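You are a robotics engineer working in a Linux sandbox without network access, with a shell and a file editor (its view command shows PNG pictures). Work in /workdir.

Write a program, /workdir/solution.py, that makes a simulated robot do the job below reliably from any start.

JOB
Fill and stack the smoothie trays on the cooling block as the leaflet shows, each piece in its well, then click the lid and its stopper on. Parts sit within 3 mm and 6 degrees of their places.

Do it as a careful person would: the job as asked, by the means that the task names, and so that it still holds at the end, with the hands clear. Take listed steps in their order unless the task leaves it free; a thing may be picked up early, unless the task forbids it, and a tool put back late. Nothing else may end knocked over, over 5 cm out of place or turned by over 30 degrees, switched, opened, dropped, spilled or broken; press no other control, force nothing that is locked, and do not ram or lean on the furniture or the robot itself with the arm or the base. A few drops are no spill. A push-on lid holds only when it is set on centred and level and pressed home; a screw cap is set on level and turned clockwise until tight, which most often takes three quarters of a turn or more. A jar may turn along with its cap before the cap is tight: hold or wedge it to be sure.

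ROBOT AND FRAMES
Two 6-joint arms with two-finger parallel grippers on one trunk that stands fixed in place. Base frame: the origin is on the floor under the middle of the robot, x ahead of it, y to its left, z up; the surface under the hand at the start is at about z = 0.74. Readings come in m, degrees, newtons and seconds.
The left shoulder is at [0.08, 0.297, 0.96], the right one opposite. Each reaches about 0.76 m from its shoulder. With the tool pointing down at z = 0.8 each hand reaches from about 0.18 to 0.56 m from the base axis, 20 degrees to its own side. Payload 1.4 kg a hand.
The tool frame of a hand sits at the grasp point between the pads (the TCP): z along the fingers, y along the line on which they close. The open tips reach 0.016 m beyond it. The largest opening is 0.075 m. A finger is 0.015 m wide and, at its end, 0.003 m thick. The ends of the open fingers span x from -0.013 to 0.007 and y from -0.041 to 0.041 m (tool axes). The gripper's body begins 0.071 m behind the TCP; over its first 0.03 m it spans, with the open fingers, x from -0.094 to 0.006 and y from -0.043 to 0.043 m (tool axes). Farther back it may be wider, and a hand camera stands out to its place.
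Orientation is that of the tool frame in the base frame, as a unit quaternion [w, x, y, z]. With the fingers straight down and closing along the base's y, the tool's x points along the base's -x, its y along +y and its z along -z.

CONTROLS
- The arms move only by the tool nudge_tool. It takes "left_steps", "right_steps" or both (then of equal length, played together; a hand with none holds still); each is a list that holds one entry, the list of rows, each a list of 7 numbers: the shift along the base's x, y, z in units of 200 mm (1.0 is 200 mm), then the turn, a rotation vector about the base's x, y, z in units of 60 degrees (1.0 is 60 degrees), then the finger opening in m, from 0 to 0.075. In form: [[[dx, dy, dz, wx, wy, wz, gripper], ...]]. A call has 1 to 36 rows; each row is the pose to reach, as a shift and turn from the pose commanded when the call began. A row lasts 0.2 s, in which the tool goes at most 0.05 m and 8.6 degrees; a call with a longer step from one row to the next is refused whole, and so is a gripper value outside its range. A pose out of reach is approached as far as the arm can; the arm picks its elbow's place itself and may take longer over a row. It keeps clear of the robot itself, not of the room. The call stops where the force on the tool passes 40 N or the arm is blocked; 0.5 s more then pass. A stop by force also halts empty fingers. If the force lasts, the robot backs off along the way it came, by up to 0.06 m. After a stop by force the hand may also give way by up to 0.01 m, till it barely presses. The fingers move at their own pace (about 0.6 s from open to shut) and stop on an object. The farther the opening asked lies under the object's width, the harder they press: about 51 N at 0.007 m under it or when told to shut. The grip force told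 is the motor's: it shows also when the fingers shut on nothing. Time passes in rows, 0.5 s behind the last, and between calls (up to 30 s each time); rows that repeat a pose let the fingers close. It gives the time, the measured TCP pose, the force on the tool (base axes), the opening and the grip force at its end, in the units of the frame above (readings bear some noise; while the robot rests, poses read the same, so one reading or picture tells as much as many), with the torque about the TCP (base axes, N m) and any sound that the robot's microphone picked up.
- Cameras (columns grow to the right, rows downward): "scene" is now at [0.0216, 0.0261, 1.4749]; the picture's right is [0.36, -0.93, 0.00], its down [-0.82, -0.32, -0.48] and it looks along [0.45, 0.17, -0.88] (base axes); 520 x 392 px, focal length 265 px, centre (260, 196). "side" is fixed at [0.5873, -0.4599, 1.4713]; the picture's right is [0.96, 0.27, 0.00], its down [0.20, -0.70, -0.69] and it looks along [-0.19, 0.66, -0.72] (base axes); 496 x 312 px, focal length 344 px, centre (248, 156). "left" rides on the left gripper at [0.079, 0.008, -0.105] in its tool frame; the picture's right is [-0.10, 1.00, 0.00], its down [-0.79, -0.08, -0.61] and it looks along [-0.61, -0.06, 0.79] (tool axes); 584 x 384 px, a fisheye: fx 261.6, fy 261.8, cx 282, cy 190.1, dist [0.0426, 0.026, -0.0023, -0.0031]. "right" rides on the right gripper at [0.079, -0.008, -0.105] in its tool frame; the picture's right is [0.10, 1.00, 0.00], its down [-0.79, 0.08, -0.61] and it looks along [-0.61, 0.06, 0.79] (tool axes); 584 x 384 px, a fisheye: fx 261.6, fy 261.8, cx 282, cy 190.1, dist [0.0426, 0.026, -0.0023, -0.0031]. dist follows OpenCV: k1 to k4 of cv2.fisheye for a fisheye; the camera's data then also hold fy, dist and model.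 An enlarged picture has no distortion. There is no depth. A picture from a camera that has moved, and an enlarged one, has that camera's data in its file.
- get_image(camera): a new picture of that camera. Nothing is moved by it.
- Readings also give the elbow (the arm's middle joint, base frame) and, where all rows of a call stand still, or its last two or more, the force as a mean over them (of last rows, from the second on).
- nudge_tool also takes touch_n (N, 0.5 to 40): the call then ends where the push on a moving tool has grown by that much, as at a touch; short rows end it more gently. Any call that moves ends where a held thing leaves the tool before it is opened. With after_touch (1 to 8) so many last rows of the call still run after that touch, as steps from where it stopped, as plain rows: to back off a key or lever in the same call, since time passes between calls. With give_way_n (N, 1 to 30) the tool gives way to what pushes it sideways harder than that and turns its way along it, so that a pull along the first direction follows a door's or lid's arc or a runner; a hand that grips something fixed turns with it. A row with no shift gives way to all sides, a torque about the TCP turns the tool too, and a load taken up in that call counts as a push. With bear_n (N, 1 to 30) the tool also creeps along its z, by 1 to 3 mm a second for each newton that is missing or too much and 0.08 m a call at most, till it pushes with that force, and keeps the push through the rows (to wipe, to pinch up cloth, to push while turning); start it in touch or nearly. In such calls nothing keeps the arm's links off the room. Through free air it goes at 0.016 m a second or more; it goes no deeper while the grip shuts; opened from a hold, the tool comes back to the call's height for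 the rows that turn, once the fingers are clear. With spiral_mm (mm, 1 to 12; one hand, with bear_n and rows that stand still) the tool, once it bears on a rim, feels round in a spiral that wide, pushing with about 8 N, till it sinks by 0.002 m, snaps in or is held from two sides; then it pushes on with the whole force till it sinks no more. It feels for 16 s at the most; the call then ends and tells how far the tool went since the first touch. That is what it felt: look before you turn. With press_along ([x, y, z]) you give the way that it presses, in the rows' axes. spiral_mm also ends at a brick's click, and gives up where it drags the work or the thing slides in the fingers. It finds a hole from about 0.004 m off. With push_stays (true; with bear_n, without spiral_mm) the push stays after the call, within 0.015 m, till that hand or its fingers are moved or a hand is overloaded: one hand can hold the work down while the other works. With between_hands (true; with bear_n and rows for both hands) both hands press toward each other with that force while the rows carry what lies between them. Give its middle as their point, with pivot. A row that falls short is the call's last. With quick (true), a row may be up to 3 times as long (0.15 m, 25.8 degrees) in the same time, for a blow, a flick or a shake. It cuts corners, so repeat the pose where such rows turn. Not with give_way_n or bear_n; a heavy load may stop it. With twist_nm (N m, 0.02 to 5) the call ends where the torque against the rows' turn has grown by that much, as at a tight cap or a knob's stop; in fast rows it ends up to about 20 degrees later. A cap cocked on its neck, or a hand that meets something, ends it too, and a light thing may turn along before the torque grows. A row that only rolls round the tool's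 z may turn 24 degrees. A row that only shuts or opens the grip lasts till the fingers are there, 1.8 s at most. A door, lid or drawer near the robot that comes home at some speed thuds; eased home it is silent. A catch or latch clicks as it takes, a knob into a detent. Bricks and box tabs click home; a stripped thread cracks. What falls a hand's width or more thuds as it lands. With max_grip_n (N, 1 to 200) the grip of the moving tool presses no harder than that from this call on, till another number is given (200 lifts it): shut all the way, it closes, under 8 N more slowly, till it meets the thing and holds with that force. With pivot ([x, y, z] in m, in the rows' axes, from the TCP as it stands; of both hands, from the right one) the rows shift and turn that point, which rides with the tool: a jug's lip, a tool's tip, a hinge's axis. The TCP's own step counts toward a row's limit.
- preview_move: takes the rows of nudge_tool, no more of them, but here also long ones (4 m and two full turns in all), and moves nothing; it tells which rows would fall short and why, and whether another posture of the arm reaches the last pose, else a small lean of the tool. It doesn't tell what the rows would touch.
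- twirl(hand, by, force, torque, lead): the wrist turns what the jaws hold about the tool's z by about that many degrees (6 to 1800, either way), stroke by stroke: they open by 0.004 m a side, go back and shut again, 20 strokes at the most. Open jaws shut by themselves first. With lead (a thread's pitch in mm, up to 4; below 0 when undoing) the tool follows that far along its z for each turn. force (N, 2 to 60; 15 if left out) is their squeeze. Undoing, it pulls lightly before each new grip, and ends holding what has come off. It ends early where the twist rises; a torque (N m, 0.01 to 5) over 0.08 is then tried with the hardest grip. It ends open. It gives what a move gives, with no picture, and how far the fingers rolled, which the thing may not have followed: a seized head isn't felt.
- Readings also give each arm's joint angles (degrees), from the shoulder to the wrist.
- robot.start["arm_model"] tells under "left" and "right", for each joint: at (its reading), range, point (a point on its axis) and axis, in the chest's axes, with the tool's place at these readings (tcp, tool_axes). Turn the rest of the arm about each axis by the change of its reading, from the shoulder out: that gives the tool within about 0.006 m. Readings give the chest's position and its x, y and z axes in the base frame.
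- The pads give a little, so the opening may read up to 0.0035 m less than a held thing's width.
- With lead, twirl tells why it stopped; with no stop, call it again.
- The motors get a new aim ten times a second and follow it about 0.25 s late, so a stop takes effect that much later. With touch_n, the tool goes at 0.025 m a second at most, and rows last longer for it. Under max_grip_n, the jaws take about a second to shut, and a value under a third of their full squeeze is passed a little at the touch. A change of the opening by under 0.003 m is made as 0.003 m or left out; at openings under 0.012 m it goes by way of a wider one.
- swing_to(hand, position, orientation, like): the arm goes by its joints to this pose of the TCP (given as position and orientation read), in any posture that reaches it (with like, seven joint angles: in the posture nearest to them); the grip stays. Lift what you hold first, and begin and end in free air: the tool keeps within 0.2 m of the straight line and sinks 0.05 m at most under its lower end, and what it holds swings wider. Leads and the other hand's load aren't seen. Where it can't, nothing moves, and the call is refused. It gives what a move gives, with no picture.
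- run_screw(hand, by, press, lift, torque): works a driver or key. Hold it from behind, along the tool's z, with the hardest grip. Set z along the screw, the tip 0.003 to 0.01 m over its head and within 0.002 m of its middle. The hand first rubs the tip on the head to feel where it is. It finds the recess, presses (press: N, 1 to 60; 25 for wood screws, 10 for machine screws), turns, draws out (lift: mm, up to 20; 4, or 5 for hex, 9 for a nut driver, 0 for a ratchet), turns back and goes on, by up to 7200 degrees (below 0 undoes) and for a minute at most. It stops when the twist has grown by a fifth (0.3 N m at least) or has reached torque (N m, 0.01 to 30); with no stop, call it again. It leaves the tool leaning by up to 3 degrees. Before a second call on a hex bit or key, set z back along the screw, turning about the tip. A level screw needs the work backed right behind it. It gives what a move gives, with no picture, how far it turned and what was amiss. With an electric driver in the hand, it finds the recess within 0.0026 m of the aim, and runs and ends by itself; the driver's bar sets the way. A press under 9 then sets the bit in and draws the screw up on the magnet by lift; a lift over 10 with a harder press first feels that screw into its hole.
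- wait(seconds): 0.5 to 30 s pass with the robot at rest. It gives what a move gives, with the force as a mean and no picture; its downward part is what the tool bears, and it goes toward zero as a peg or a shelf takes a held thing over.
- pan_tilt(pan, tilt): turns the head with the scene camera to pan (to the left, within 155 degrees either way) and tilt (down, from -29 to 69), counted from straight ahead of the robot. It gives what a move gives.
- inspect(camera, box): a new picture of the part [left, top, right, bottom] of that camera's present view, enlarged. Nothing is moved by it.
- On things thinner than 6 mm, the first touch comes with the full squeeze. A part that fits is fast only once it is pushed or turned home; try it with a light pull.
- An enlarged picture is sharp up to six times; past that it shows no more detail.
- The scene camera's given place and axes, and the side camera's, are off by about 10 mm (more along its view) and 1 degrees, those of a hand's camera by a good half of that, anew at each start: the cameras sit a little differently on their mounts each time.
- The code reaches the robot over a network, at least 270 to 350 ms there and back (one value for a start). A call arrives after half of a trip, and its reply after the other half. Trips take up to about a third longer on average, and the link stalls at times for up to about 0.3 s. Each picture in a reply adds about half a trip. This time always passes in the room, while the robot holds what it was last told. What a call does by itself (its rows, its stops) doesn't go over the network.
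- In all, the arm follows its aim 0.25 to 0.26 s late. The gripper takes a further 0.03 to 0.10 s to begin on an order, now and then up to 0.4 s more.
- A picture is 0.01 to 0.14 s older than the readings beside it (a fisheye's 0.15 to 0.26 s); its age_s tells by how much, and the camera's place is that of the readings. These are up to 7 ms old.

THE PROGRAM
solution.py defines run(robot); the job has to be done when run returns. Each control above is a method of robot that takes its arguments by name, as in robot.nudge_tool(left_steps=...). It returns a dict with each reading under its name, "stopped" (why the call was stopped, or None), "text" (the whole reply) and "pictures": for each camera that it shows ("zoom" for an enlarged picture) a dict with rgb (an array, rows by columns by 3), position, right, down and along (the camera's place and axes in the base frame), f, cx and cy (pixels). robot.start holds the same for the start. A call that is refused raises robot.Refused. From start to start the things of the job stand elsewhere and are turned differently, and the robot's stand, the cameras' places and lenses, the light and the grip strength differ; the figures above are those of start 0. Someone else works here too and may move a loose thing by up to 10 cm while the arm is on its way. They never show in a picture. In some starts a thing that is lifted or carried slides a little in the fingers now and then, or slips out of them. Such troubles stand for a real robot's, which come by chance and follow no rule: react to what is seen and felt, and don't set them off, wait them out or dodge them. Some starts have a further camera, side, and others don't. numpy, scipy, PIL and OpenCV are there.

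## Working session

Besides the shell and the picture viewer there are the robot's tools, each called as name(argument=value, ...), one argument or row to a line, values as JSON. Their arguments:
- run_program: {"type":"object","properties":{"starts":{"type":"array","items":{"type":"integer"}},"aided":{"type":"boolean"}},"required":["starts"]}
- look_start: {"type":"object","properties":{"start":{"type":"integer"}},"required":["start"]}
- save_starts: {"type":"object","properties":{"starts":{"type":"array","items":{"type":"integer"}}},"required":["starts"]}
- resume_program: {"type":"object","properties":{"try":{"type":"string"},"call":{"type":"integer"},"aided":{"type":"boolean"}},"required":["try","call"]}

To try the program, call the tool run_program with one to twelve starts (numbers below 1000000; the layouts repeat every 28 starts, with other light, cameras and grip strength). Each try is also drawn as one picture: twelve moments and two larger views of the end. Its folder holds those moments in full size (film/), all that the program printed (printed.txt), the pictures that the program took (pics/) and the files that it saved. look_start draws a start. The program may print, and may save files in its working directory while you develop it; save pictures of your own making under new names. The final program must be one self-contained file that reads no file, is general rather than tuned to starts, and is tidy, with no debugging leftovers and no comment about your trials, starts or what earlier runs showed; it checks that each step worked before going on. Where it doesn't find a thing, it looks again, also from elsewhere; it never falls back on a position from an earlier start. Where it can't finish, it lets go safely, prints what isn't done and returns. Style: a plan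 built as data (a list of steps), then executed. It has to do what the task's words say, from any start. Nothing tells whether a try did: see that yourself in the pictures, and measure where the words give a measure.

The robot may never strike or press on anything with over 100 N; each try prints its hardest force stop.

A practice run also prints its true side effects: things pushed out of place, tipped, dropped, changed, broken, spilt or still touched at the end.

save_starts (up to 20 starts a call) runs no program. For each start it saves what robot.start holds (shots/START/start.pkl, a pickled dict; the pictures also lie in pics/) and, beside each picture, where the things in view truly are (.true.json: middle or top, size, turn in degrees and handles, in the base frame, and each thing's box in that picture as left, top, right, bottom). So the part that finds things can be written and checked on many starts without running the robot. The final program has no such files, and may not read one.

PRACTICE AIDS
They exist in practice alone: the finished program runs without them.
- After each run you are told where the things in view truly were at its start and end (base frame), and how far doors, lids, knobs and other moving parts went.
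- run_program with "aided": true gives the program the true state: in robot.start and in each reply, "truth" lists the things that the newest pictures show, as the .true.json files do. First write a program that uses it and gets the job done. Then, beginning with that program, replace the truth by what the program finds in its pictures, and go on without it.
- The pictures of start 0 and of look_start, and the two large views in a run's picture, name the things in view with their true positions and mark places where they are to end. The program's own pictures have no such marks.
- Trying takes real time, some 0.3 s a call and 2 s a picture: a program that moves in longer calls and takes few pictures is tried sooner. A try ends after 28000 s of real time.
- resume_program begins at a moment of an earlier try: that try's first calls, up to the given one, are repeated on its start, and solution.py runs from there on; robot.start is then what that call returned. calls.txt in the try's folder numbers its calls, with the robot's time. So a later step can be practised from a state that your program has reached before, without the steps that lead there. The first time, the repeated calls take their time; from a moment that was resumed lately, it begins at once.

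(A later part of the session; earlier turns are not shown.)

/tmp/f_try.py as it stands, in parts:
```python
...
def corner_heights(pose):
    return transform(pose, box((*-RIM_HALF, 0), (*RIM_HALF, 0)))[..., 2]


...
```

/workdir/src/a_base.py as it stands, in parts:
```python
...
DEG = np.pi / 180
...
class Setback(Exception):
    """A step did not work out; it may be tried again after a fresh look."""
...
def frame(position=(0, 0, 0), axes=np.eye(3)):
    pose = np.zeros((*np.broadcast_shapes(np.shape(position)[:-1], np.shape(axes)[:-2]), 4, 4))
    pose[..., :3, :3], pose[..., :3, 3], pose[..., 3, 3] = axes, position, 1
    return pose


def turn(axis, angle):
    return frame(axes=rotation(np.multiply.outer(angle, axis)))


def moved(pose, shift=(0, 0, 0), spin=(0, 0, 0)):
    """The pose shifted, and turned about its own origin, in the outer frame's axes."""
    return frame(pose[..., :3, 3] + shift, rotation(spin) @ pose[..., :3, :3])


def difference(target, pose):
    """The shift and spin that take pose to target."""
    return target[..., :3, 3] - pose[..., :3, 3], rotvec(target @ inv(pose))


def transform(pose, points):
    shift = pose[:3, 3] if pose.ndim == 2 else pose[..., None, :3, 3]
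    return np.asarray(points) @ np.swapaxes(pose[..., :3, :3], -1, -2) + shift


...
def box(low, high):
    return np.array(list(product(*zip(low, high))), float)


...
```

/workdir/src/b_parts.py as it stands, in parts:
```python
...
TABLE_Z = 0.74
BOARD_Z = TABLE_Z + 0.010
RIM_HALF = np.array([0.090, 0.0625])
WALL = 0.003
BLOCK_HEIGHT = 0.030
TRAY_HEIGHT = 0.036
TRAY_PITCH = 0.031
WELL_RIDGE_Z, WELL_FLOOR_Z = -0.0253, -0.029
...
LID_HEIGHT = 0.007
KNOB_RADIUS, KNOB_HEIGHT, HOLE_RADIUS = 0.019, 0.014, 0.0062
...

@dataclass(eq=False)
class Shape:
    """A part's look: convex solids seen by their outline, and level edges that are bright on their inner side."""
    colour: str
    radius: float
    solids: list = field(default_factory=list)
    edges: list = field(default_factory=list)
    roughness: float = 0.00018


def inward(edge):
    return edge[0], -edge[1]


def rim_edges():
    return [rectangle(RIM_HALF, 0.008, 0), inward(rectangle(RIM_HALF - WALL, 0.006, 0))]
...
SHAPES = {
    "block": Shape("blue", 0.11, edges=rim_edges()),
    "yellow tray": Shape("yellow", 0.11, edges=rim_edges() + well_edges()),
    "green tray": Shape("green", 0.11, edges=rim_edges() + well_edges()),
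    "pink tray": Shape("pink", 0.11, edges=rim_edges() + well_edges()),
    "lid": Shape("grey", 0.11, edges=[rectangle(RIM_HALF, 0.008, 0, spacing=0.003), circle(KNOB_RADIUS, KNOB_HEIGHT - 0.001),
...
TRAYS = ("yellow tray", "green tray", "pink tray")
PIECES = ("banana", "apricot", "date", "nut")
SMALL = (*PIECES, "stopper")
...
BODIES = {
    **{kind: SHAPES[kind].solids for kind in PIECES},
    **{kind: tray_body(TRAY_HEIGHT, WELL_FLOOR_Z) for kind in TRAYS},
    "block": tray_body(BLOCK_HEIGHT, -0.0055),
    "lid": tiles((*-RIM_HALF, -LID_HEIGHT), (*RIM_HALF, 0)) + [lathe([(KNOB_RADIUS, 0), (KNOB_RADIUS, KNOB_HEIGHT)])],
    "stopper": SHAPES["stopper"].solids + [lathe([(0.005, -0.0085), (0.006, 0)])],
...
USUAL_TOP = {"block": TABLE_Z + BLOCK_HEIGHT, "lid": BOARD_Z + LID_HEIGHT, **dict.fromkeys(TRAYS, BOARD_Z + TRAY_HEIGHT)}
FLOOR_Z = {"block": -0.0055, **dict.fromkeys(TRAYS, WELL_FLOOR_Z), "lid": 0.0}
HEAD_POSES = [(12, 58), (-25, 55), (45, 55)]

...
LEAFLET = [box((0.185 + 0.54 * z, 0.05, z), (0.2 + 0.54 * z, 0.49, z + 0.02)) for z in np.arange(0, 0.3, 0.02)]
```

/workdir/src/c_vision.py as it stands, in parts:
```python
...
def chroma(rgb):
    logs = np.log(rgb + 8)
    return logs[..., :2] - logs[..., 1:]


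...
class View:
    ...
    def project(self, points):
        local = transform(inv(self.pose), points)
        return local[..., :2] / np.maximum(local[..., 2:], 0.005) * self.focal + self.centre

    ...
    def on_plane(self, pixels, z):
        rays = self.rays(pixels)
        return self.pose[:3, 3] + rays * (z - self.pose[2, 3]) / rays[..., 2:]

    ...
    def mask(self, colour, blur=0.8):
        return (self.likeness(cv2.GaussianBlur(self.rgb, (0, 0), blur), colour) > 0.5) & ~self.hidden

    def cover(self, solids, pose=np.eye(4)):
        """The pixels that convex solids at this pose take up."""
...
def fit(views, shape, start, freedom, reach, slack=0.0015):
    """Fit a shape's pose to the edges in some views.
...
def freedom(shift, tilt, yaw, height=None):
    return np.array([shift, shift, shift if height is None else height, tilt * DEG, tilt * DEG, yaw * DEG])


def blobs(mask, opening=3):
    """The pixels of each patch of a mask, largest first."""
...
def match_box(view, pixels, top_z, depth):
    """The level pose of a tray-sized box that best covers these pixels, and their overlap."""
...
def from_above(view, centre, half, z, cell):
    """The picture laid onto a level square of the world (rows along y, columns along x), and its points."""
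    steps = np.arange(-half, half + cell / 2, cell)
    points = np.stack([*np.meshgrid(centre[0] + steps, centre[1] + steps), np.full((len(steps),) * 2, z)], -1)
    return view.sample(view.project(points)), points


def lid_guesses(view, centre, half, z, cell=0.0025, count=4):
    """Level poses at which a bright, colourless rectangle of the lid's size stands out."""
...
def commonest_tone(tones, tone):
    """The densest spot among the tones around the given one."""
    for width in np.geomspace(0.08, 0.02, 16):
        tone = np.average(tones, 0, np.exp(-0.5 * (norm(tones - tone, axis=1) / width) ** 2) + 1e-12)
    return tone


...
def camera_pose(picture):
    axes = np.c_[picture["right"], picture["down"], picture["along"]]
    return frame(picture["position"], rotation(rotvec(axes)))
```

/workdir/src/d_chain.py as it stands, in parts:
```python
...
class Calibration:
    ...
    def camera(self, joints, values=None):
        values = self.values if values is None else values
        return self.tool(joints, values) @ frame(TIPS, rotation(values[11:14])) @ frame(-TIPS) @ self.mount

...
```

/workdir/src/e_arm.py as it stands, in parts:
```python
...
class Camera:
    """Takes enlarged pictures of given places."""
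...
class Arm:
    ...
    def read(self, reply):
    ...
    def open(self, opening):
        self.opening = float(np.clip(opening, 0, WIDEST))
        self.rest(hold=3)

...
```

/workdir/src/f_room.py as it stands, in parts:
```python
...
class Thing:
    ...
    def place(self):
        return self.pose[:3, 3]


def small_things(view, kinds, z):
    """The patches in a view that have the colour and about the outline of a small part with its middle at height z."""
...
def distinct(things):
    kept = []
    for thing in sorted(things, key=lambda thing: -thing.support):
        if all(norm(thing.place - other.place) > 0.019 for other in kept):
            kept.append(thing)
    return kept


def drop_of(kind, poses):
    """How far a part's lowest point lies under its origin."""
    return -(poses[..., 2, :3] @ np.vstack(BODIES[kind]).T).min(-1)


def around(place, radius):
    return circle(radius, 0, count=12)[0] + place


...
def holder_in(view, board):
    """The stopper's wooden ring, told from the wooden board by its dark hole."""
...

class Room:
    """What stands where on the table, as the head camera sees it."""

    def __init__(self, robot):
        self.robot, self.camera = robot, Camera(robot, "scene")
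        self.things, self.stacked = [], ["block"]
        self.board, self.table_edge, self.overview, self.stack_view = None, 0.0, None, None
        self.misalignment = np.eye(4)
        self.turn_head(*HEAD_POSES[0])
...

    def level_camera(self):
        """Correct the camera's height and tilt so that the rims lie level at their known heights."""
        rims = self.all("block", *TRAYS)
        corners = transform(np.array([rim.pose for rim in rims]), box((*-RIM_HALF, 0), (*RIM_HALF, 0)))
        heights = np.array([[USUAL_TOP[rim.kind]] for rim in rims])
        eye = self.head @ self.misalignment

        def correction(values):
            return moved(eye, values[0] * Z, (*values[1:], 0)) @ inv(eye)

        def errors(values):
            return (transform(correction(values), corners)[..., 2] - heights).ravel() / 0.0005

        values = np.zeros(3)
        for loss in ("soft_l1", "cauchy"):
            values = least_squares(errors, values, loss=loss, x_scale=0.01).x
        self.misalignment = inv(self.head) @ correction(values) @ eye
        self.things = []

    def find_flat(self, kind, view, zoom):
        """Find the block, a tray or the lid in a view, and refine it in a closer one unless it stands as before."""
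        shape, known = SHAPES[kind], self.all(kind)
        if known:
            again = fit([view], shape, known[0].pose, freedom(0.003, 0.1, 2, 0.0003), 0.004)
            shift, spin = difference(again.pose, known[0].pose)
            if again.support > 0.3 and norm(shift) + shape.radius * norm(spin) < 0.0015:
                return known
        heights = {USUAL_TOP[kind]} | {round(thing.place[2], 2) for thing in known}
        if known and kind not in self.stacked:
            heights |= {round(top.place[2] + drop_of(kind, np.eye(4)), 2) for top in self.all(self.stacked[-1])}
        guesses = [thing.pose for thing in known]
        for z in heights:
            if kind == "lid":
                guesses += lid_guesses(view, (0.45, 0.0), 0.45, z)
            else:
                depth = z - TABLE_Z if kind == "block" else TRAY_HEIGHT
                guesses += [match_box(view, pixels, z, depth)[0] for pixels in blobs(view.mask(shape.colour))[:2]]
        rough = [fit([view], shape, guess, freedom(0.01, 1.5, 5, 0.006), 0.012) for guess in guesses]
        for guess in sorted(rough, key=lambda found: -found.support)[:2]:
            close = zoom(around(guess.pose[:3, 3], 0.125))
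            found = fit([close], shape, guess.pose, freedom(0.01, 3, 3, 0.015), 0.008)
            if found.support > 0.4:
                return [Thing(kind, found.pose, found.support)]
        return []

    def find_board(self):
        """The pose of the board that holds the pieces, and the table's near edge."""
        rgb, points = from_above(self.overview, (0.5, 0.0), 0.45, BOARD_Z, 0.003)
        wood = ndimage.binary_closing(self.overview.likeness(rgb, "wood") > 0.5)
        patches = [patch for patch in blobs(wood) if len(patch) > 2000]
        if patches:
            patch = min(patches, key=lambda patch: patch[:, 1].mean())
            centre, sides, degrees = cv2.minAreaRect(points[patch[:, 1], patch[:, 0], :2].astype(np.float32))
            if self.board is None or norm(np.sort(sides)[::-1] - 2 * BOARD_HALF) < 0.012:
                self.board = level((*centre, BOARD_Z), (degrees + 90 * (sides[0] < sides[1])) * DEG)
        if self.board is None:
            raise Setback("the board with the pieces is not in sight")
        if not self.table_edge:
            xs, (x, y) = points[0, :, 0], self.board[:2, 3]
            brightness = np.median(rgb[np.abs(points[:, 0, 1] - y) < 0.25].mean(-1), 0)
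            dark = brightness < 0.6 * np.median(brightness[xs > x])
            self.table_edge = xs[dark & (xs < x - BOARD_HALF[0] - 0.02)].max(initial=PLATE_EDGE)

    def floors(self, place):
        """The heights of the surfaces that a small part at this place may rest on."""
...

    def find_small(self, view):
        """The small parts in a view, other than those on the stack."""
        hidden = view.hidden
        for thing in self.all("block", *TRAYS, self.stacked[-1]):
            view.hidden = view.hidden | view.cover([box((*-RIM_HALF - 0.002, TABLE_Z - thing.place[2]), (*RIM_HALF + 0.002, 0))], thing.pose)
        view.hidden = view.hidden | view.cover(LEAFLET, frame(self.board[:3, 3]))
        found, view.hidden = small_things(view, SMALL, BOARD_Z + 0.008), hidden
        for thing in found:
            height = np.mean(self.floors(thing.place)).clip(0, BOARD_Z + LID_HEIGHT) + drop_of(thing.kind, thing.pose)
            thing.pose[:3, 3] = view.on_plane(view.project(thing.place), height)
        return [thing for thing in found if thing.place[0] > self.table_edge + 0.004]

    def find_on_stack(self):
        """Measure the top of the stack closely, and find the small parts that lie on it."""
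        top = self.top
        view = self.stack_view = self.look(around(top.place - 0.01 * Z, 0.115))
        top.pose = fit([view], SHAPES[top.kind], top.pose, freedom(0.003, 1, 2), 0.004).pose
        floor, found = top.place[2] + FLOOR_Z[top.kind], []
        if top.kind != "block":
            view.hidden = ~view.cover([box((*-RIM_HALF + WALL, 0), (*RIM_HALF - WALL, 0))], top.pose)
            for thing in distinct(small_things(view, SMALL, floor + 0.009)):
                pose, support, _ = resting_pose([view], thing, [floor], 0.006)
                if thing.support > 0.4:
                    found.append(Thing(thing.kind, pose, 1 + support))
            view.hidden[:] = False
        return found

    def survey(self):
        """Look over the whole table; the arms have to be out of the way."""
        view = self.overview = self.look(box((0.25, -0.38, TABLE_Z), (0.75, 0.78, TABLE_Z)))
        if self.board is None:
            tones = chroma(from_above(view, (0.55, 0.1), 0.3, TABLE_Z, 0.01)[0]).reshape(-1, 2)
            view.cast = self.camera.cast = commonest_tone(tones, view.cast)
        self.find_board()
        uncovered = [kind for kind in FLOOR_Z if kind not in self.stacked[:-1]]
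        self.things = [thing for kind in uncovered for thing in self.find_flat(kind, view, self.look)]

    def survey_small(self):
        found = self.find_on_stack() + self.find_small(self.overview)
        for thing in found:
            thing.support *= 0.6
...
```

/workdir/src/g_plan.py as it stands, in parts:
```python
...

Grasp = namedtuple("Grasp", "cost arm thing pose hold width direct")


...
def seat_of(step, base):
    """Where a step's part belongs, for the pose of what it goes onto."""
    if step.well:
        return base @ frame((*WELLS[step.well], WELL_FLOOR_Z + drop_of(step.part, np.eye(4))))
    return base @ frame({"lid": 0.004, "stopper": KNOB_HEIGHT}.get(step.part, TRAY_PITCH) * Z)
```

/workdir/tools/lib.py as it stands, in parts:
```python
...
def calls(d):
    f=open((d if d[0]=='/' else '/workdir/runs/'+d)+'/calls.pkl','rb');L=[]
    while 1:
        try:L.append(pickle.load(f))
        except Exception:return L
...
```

View /workdir/v/a.png

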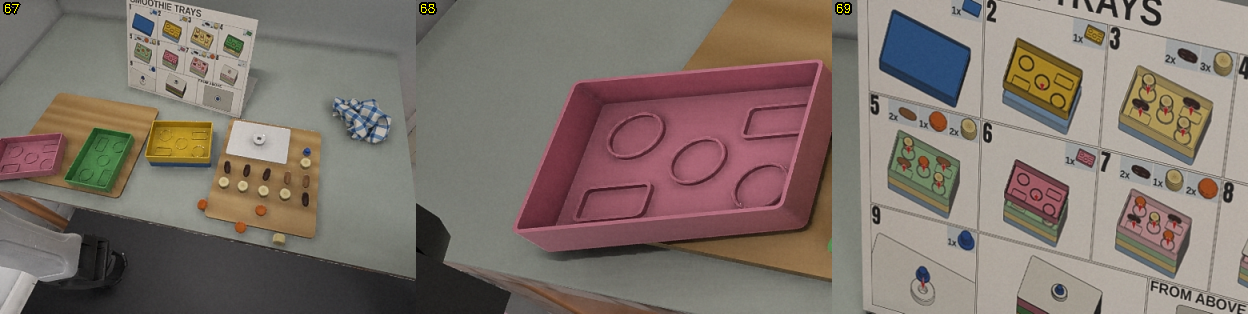

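```bash
cd /workdir && tools/r <<'E'
s=open('src/f_room.py').read()
head=s[:s.index('class Room:')]
level=s[s.index('    def level_camera'):s.index('    def find_flat')]
board=s[s.index('    def find_board'):s.index('    def find_small')]
new=head+'''def corner_heights(pose):
    return transform(pose, box((*-RIM_HALF, 0), (*RIM_HALF, 0)))[..., 2]


def nested(thing, base):
    """Whether a tray or the lid lies level in the rim of the part below it."""
    offset = inv(base.pose @ frame(RISE[thing.kind] * Z)) @ thing.pose
    return np.abs(corner_heights(offset)).max() < 0.0025 and norm(offset[:2, 3]) < 0.12


class Room:
    """What stands where on the table, as the head camera sees it."""

    def __init__(self, robot):
        self.robot, self.camera = robot, Camera(robot, "scene")
        self.things, self.stacked = [], ["block"]
        self.board, self.table_edge, self.overview, self.stack_view = None, 0.0, None, None
        self.misalignment = np.eye(4)
        self.turn_head(*HEAD_POSES[0])

    def turn_head(self, pan, tilt):
        self.robot.pan_tilt(pan=pan, tilt=tilt)
        self.head = camera_pose(self.robot.get_image(camera="scene")["pictures"]["scene"])

    def look(self, points):
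        return self.camera.look(self.head @ self.misalignment, points)

    def all(self, *kinds):
        return [thing for thing in self.things if thing.kind in kinds]

    def the(self, kind):
        if not self.all(kind):
            raise Setback(f"the {kind} is not in sight")
        return self.all(kind)[0]

    @property
    def top(self):
        return self.the(self.stacked[-1])

'''+level+'''    def flat_guesses(self, kind, view):
        """Rough poses for the block, a tray or the lid, the likeliest first."""
        stack_z = USUAL_TOP["block"] + sum(RISE[part] for part in {kind, *self.stacked})
        guesses = []
        for z in {stack_z} if kind in self.stacked else {stack_z, USUAL_TOP[kind]}:
            if kind == "lid":
                guesses += lid_guesses(view, (0.45, 0.1), 0.5, z)
            else:
                depth = BLOCK_HEIGHT if kind == "block" else TRAY_HEIGHT
                guesses += [match_box(view, pixels, z, depth)[0] for pixels in blobs(view.mask(SHAPES[kind].colour))[:2]]
        rough = [fit([view], SHAPES[kind], guess, freedom(0.01, 1.5, 5, 0.006), 0.012) for guess in guesses]
        return [found.pose for found in sorted(rough, key=lambda found: -found.support)]

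    def find_flat(self, kind, view):
        """Find the block, a tray or the lid in a view, and refine it in a closer one unless it stands as before."""
        shape, known = SHAPES[kind], self.all(kind)
        if known:
            again = fit([view], shape, known[0].pose, freedom(0.003, 0.1, 2, 0.0003), 0.004)
            shift, spin = difference(again.pose, known[0].pose)
            if known[0].support and again.support > 0.3 and norm(shift) + shape.radius * norm(spin) < 0.0015:
                return known
        for guess in self.flat_guesses(kind, view)[:2]:
            close = self.look(around(guess[:3, 3], 0.125))
            found = fit([close], shape, guess, freedom(0.01, 3, 3, 0.015), 0.008)
            for spin in around(0, 14 * DEG)[::3] @ guess[:3, :3].T:
                if found.support < 0.55:
                    leaning = fit([close], shape, moved(guess, spin=spin), freedom(0.02, 10, 8), 0.02)
                    found = max(found, leaning, key=lambda entry: entry.support)
            if found.support > 0.4:
                half_turn = any(found.pose[:3, 0] @ thing.pose[:3, 0] < 0 for thing in known)
                return [Thing(kind, found.pose @ turn(Z, np.pi * half_turn), found.support)]
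        return []

'''+board+'''    def find_small(self, view):
        """The small parts in a view, other than those on the stack."""
        top, hidden = self.top, view.hidden
        view.hidden = (hidden | view.cover(LEAFLET, frame(self.board[:3, 3]))
                       | view.cover([box((*-RIM_HALF - 0.002, TABLE_Z - top.place[2]), (*RIM_HALF + 0.002, 0))], top.pose))
        found, view.hidden = small_things(view, SMALL, BOARD_Z + 0.008), hidden
        for thing in found:
            height = np.mean(self.floors(thing.place)).clip(0, BOARD_Z + LID_HEIGHT) + drop_of(thing.kind, thing.pose)
            thing.pose[:3, 3] = view.on_plane(view.project(thing.place), height)
        return [thing for thing in found if thing.place[0] > self.table_edge + 0.004]

    def find_on_stack(self):
        """Measure the top of the stack closely, and find the small parts that lie on it."""
        top = self.top
        view = self.stack_view = self.look(around(top.place - 0.01 * Z, 0.115))
        top.pose = fit([view], SHAPES[top.kind], top.pose, freedom(0.003, 1, 2), 0.004).pose
        view.hidden = ~view.cover([box((*-RIM_HALF + WALL, 0), (*RIM_HALF - WALL, 0))], top.pose)
        kinds = {"block": (), "lid": ("stopper",)}.get(top.kind, PIECES)
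        return small_things(view, kinds, top.place[2] + FLOOR_Z[top.kind] + 0.009)

    def on_stack(self, thing):
        local = transform(inv(self.top.pose), thing.place)
        return (np.abs(local[:2]) < RIM_HALF).all() and local[2] > WELL_FLOOR_Z

    def follow_stack(self):
        """Find the top of the stack again, and move along with it what is known to lie on it."""
        top = self.top
        for found in self.find_flat(top.kind, self.look(around(top.place, 0.25))):
            motion = found.pose @ inv(top.pose)
            for thing in list(filter(self.on_stack, self.things)):
                thing.pose = motion @ thing.pose

    def survey_flats(self):
        """Find the trays, the lid and the top of the stack; the arms have to be out of the way."""
        view = self.overview = self.look(box((0.24, -0.4, TABLE_Z), (0.75, 0.84, BOARD_Z + TRAY_HEIGHT)))
        if self.board is None:
            tones = chroma(from_above(view, (0.55, 0.1), 0.3, TABLE_Z, 0.01)[0]).reshape(-1, 2)
            view.cast = self.camera.cast = commonest_tone(tones, view.cast)
        self.find_board()
        view.hidden = view.cover(LEAFLET[3:], frame(self.board[:3, 3]))
        flats = [thing for kind in RISE if kind not in self.stacked for thing in self.find_flat(kind, view)]
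        top = self.all(self.stacked[-1])
        over = [thing for thing, base in product(flats, top) if norm(thing.place - base.place) < 0.1]
        if over and nested(over[0], top[0]):
            self.stacked.append(over[0].kind)
            self.things = flats
        else:
            self.things = flats + (top if over else self.find_flat(self.stacked[-1], view))

    def survey_small(self):
        """Find the pieces, the stopper and its holder."""
        found = self.find_small(self.overview)
        for thing in found:
            thing.support *= 0.6
        for ahead in (-0.09, 0.11):
            view = self.look(box((-0.13, -0.2, 0), (0.13, 0.2, 0)) + self.board[:3, 3] + ahead * X)
            found += self.find_small(view) + holder_in(view, self.board)
        self.things += distinct(found + self.find_on_stack())
'''
open('src/f_room.py','w').write(new)
s=open('src/b_parts.py').read()
s=s.replace('HEAD_POSES = [(12, 58), (-25, 55), (45, 55)]','RISE = {"block": 0.0, **dict.fromkeys(TRAYS, TRAY_PITCH), "lid": 0.003}\nHEAD_POSES = [(18, 58), (-25, 55), (50, 55)]')
open('src/b_parts.py','w').write(s)
s=open('src/g_plan.py').read()
s=s.replace('''Grasp = namedtuple("Grasp", "cost arm thing pose hold width direct")
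''','''@dataclass(eq=False)
class Grasp:
    """pose: the tool's as it takes the thing; hold: the same in the thing's frame; direct: it can go to its seat so."""
    cost: float
    arm: Arm
    thing: Thing
    pose: np.ndarray
    hold: np.ndarray
    width: float
    direct: bool

    @property
    def load(self):
        return transform(inv(self.hold), np.vstack(BODIES[self.thing.kind]))
''')
s=s.replace('''frame({"lid": 0.004, "stopper": KNOB_HEIGHT}.get(step.part, TRAY_PITCH) * Z)''','frame(RISE.get(step.part, KNOB_HEIGHT) * Z)')
open('src/g_plan.py','w').write(s)
E
grep -n "nudge\|swing" runs/01[0-4]*/calls.txt | grep -i "stop\|refus" | head; sed -n 1,12p runs/014_start8/calls.txt | cut -c1-200; tools/r <<'E'
from lib import *
C=[c for c in calls('014_start8') if c[0]!='note'];print(C[52][2]['text']);print(C[52][2].keys());print(C[3][2]['text'][:300])
E
```

```text
1 1.5 s pan_tilt
2 1.9 s get_image
3 3.1 s swing_to
4 8.6 s nudge_tool
5 9.0 s inspect
6 10.4 s swing_to
7 16.3 s nudge_tool
8 16.7 s inspect
9 17.3 s inspect
10 18.0 s inspect
11 18.8 s inspect
12 19.5 s inspect
time_s: 109.7
left_position: [0.4159, 0.647, 0.7888]
left_orientation: [-0.051, 0.712, -0.7, -0.029]
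left_contact_force: [0.5, 1.5, 0.3]
left_mean force: [1.1, 0.93, 0.04]
left_torque: [0.08, 0.09, 0.01]
left_finger_gap: 0.0025
left_finger_force: 55.2
left_joint angles: [-46.7, 63.0, 0.0, 51.6, 59.5, 93.3, 44.2]
left_elbow: [0.235, 0.4859, 1.0802]
right_position: [0.0159, -0.5464, 0.9776]
right_orientation: [-0.005, 0.767, 0.642, -0.001]
right_contact_force: [-0.6, -2.0, 1.2]
right_mean force: [-0.3, -2.31, 0.64]
right_torque: [-0.05, 0.01, 0.0]
right_finger_gap: 0.075
right_finger_force: 0.1
right_joint angles: [-99.9, 5.1, 0.0, 99.9, 75.3, 90.5, 0.3]
right_elbow: [0.0529, -0.3428, 1.223]
left joints allow a turn about the tool's z of: [170.0, -70.0]
chest position: [0.0, -0.0, 0.9601]
chest axes: [[1.0, 0.0, 0.0], [0.0, 1.0, 0.0], [0.0, 0.0, 1.0]]
head pan, tilt: [12.0, 58.0]
dict_keys(['stopped', 'text', 'time_s', 'left_position', 'left_orientation', 'left_contact_force', 'left_mean force', 'left_torque', 'left_finger_gap', 'left_finger_force', 'left_joint angles', 'left_elbow', 'right_position', 'right_orientation', 'right_contact_force', 'right_mean force', 'right_torque', 'right_finger_gap', 'right_finger_force', 'right_joint angles', 'right_elbow', "left joints allow a turn about the tool's z of", 'chest position', 'chest axes', 'head pan, tilt', 'truth', 'pictures'])
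time_s: 3.1
left_position: [0.3193, 0.2348, 0.9625]
left_orientation: [0.0, 0.003, 1.0, 0.004]
left_contact_force: [0.9, -0.3, 0.0]
left_torque: [-0.05, -0.02, 0.0]
left_finger_gap: 0.075
left_finger_force: 0.0
left_joint angles: [12.4, 8.5, 0.0, 99.4, 72.2, 90.5, 12.1]
left_elbow: [0.1181, 0.2869, 
```

```bash
cd /workdir && grep -n "^def \|^class \|    def " src/f_room.py src/g_plan.py && grep -n "RISE\|HEAD_POSES" src/b_parts.py && tools/r <<'E'
from lib import *
print('loads ok')
E
```

```text
src/f_room.py:5:class Thing:
src/f_room.py:11:    def place(self):
src/f_room.py:15:def small_things(view, kinds, z):
src/f_room.py:45:def distinct(things):
src/f_room.py:53:def drop_of(kind, poses):
src/f_room.py:58:def around(place, radius):
src/f_room.py:62:def resting_pose(views, thing, floors, reach):
src/f_room.py:66:    def attempt(place, axes, height, loose, reach):
src/f_room.py:70:    def best(fits):
src/f_room.py:87:def holder_in(view, board):
src/f_room.py:99:def corner_heights(pose):
src/f_room.py:103:def nested(thing, base):
src/f_room.py:109:class Room:
src/f_room.py:112:    def __init__(self, robot):
src/f_room.py:119:    def turn_head(self, pan, tilt):
src/f_room.py:123:    def look(self, points):
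src/f_room.py:126:    def all(self, *kinds):
src/f_room.py:129:    def the(self, kind):
src/f_room.py:135:    def top(self):
src/f_room.py:138:    def level_camera(self):
src/f_room.py:145:        def correction(values):
src/f_room.py:148:        def errors(values):
src/f_room.py:157:    def flat_guesses(self, kind, view):
src/f_room.py:170:    def find_flat(self, kind, view):
src/f_room.py:190:    def find_board(self):
src/f_room.py:208:    def floors(self, place):
src/f_room.py:219:    def find_small(self, view):
src/f_room.py:230:    def find_on_stack(self):
src/f_room.py:239:    def on_stack(self, thing):
src/f_room.py:243:    def follow_stack(self):
src/f_room.py:251:    def survey_flats(self):
src/f_room.py:268:    def survey_small(self):
src/g_plan.py:4:def hand_points(opening):
src/g_plan.py:17:class Terrain:
src/g_plan.py:23:    def __init__(self, room, without=None):
src/g_plan.py:37:    def cells(self, points):
src/g_plan.py:41:    def crowding(self, poses, points):
src/g_plan.py:48:    def lift_needed(self, poses, points):
src/g_plan.py:67:def holds(thing):
src/g_plan.py:93:def pose_costs(arm, terrain, poses, opening):
src/g_plan.py:107:def turned_copies(kind, pose):
src/g_plan.py:113:class Grasp:
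src/g_plan.py:124:    def load(self):
src/g_plan.py:128:def best_grasp(arm, terrain, thing, seat, failed=(), near=None):
src/g_plan.py:158:def seat_of(step, base):
125:RISE = {"block": 0.0, **dict.fromkeys(TRAYS, TRAY_PITCH), "lid": 0.003}
126:HEAD_POSES = [(18, 58), (-25, 55), (50, 55)]
loads ok
```

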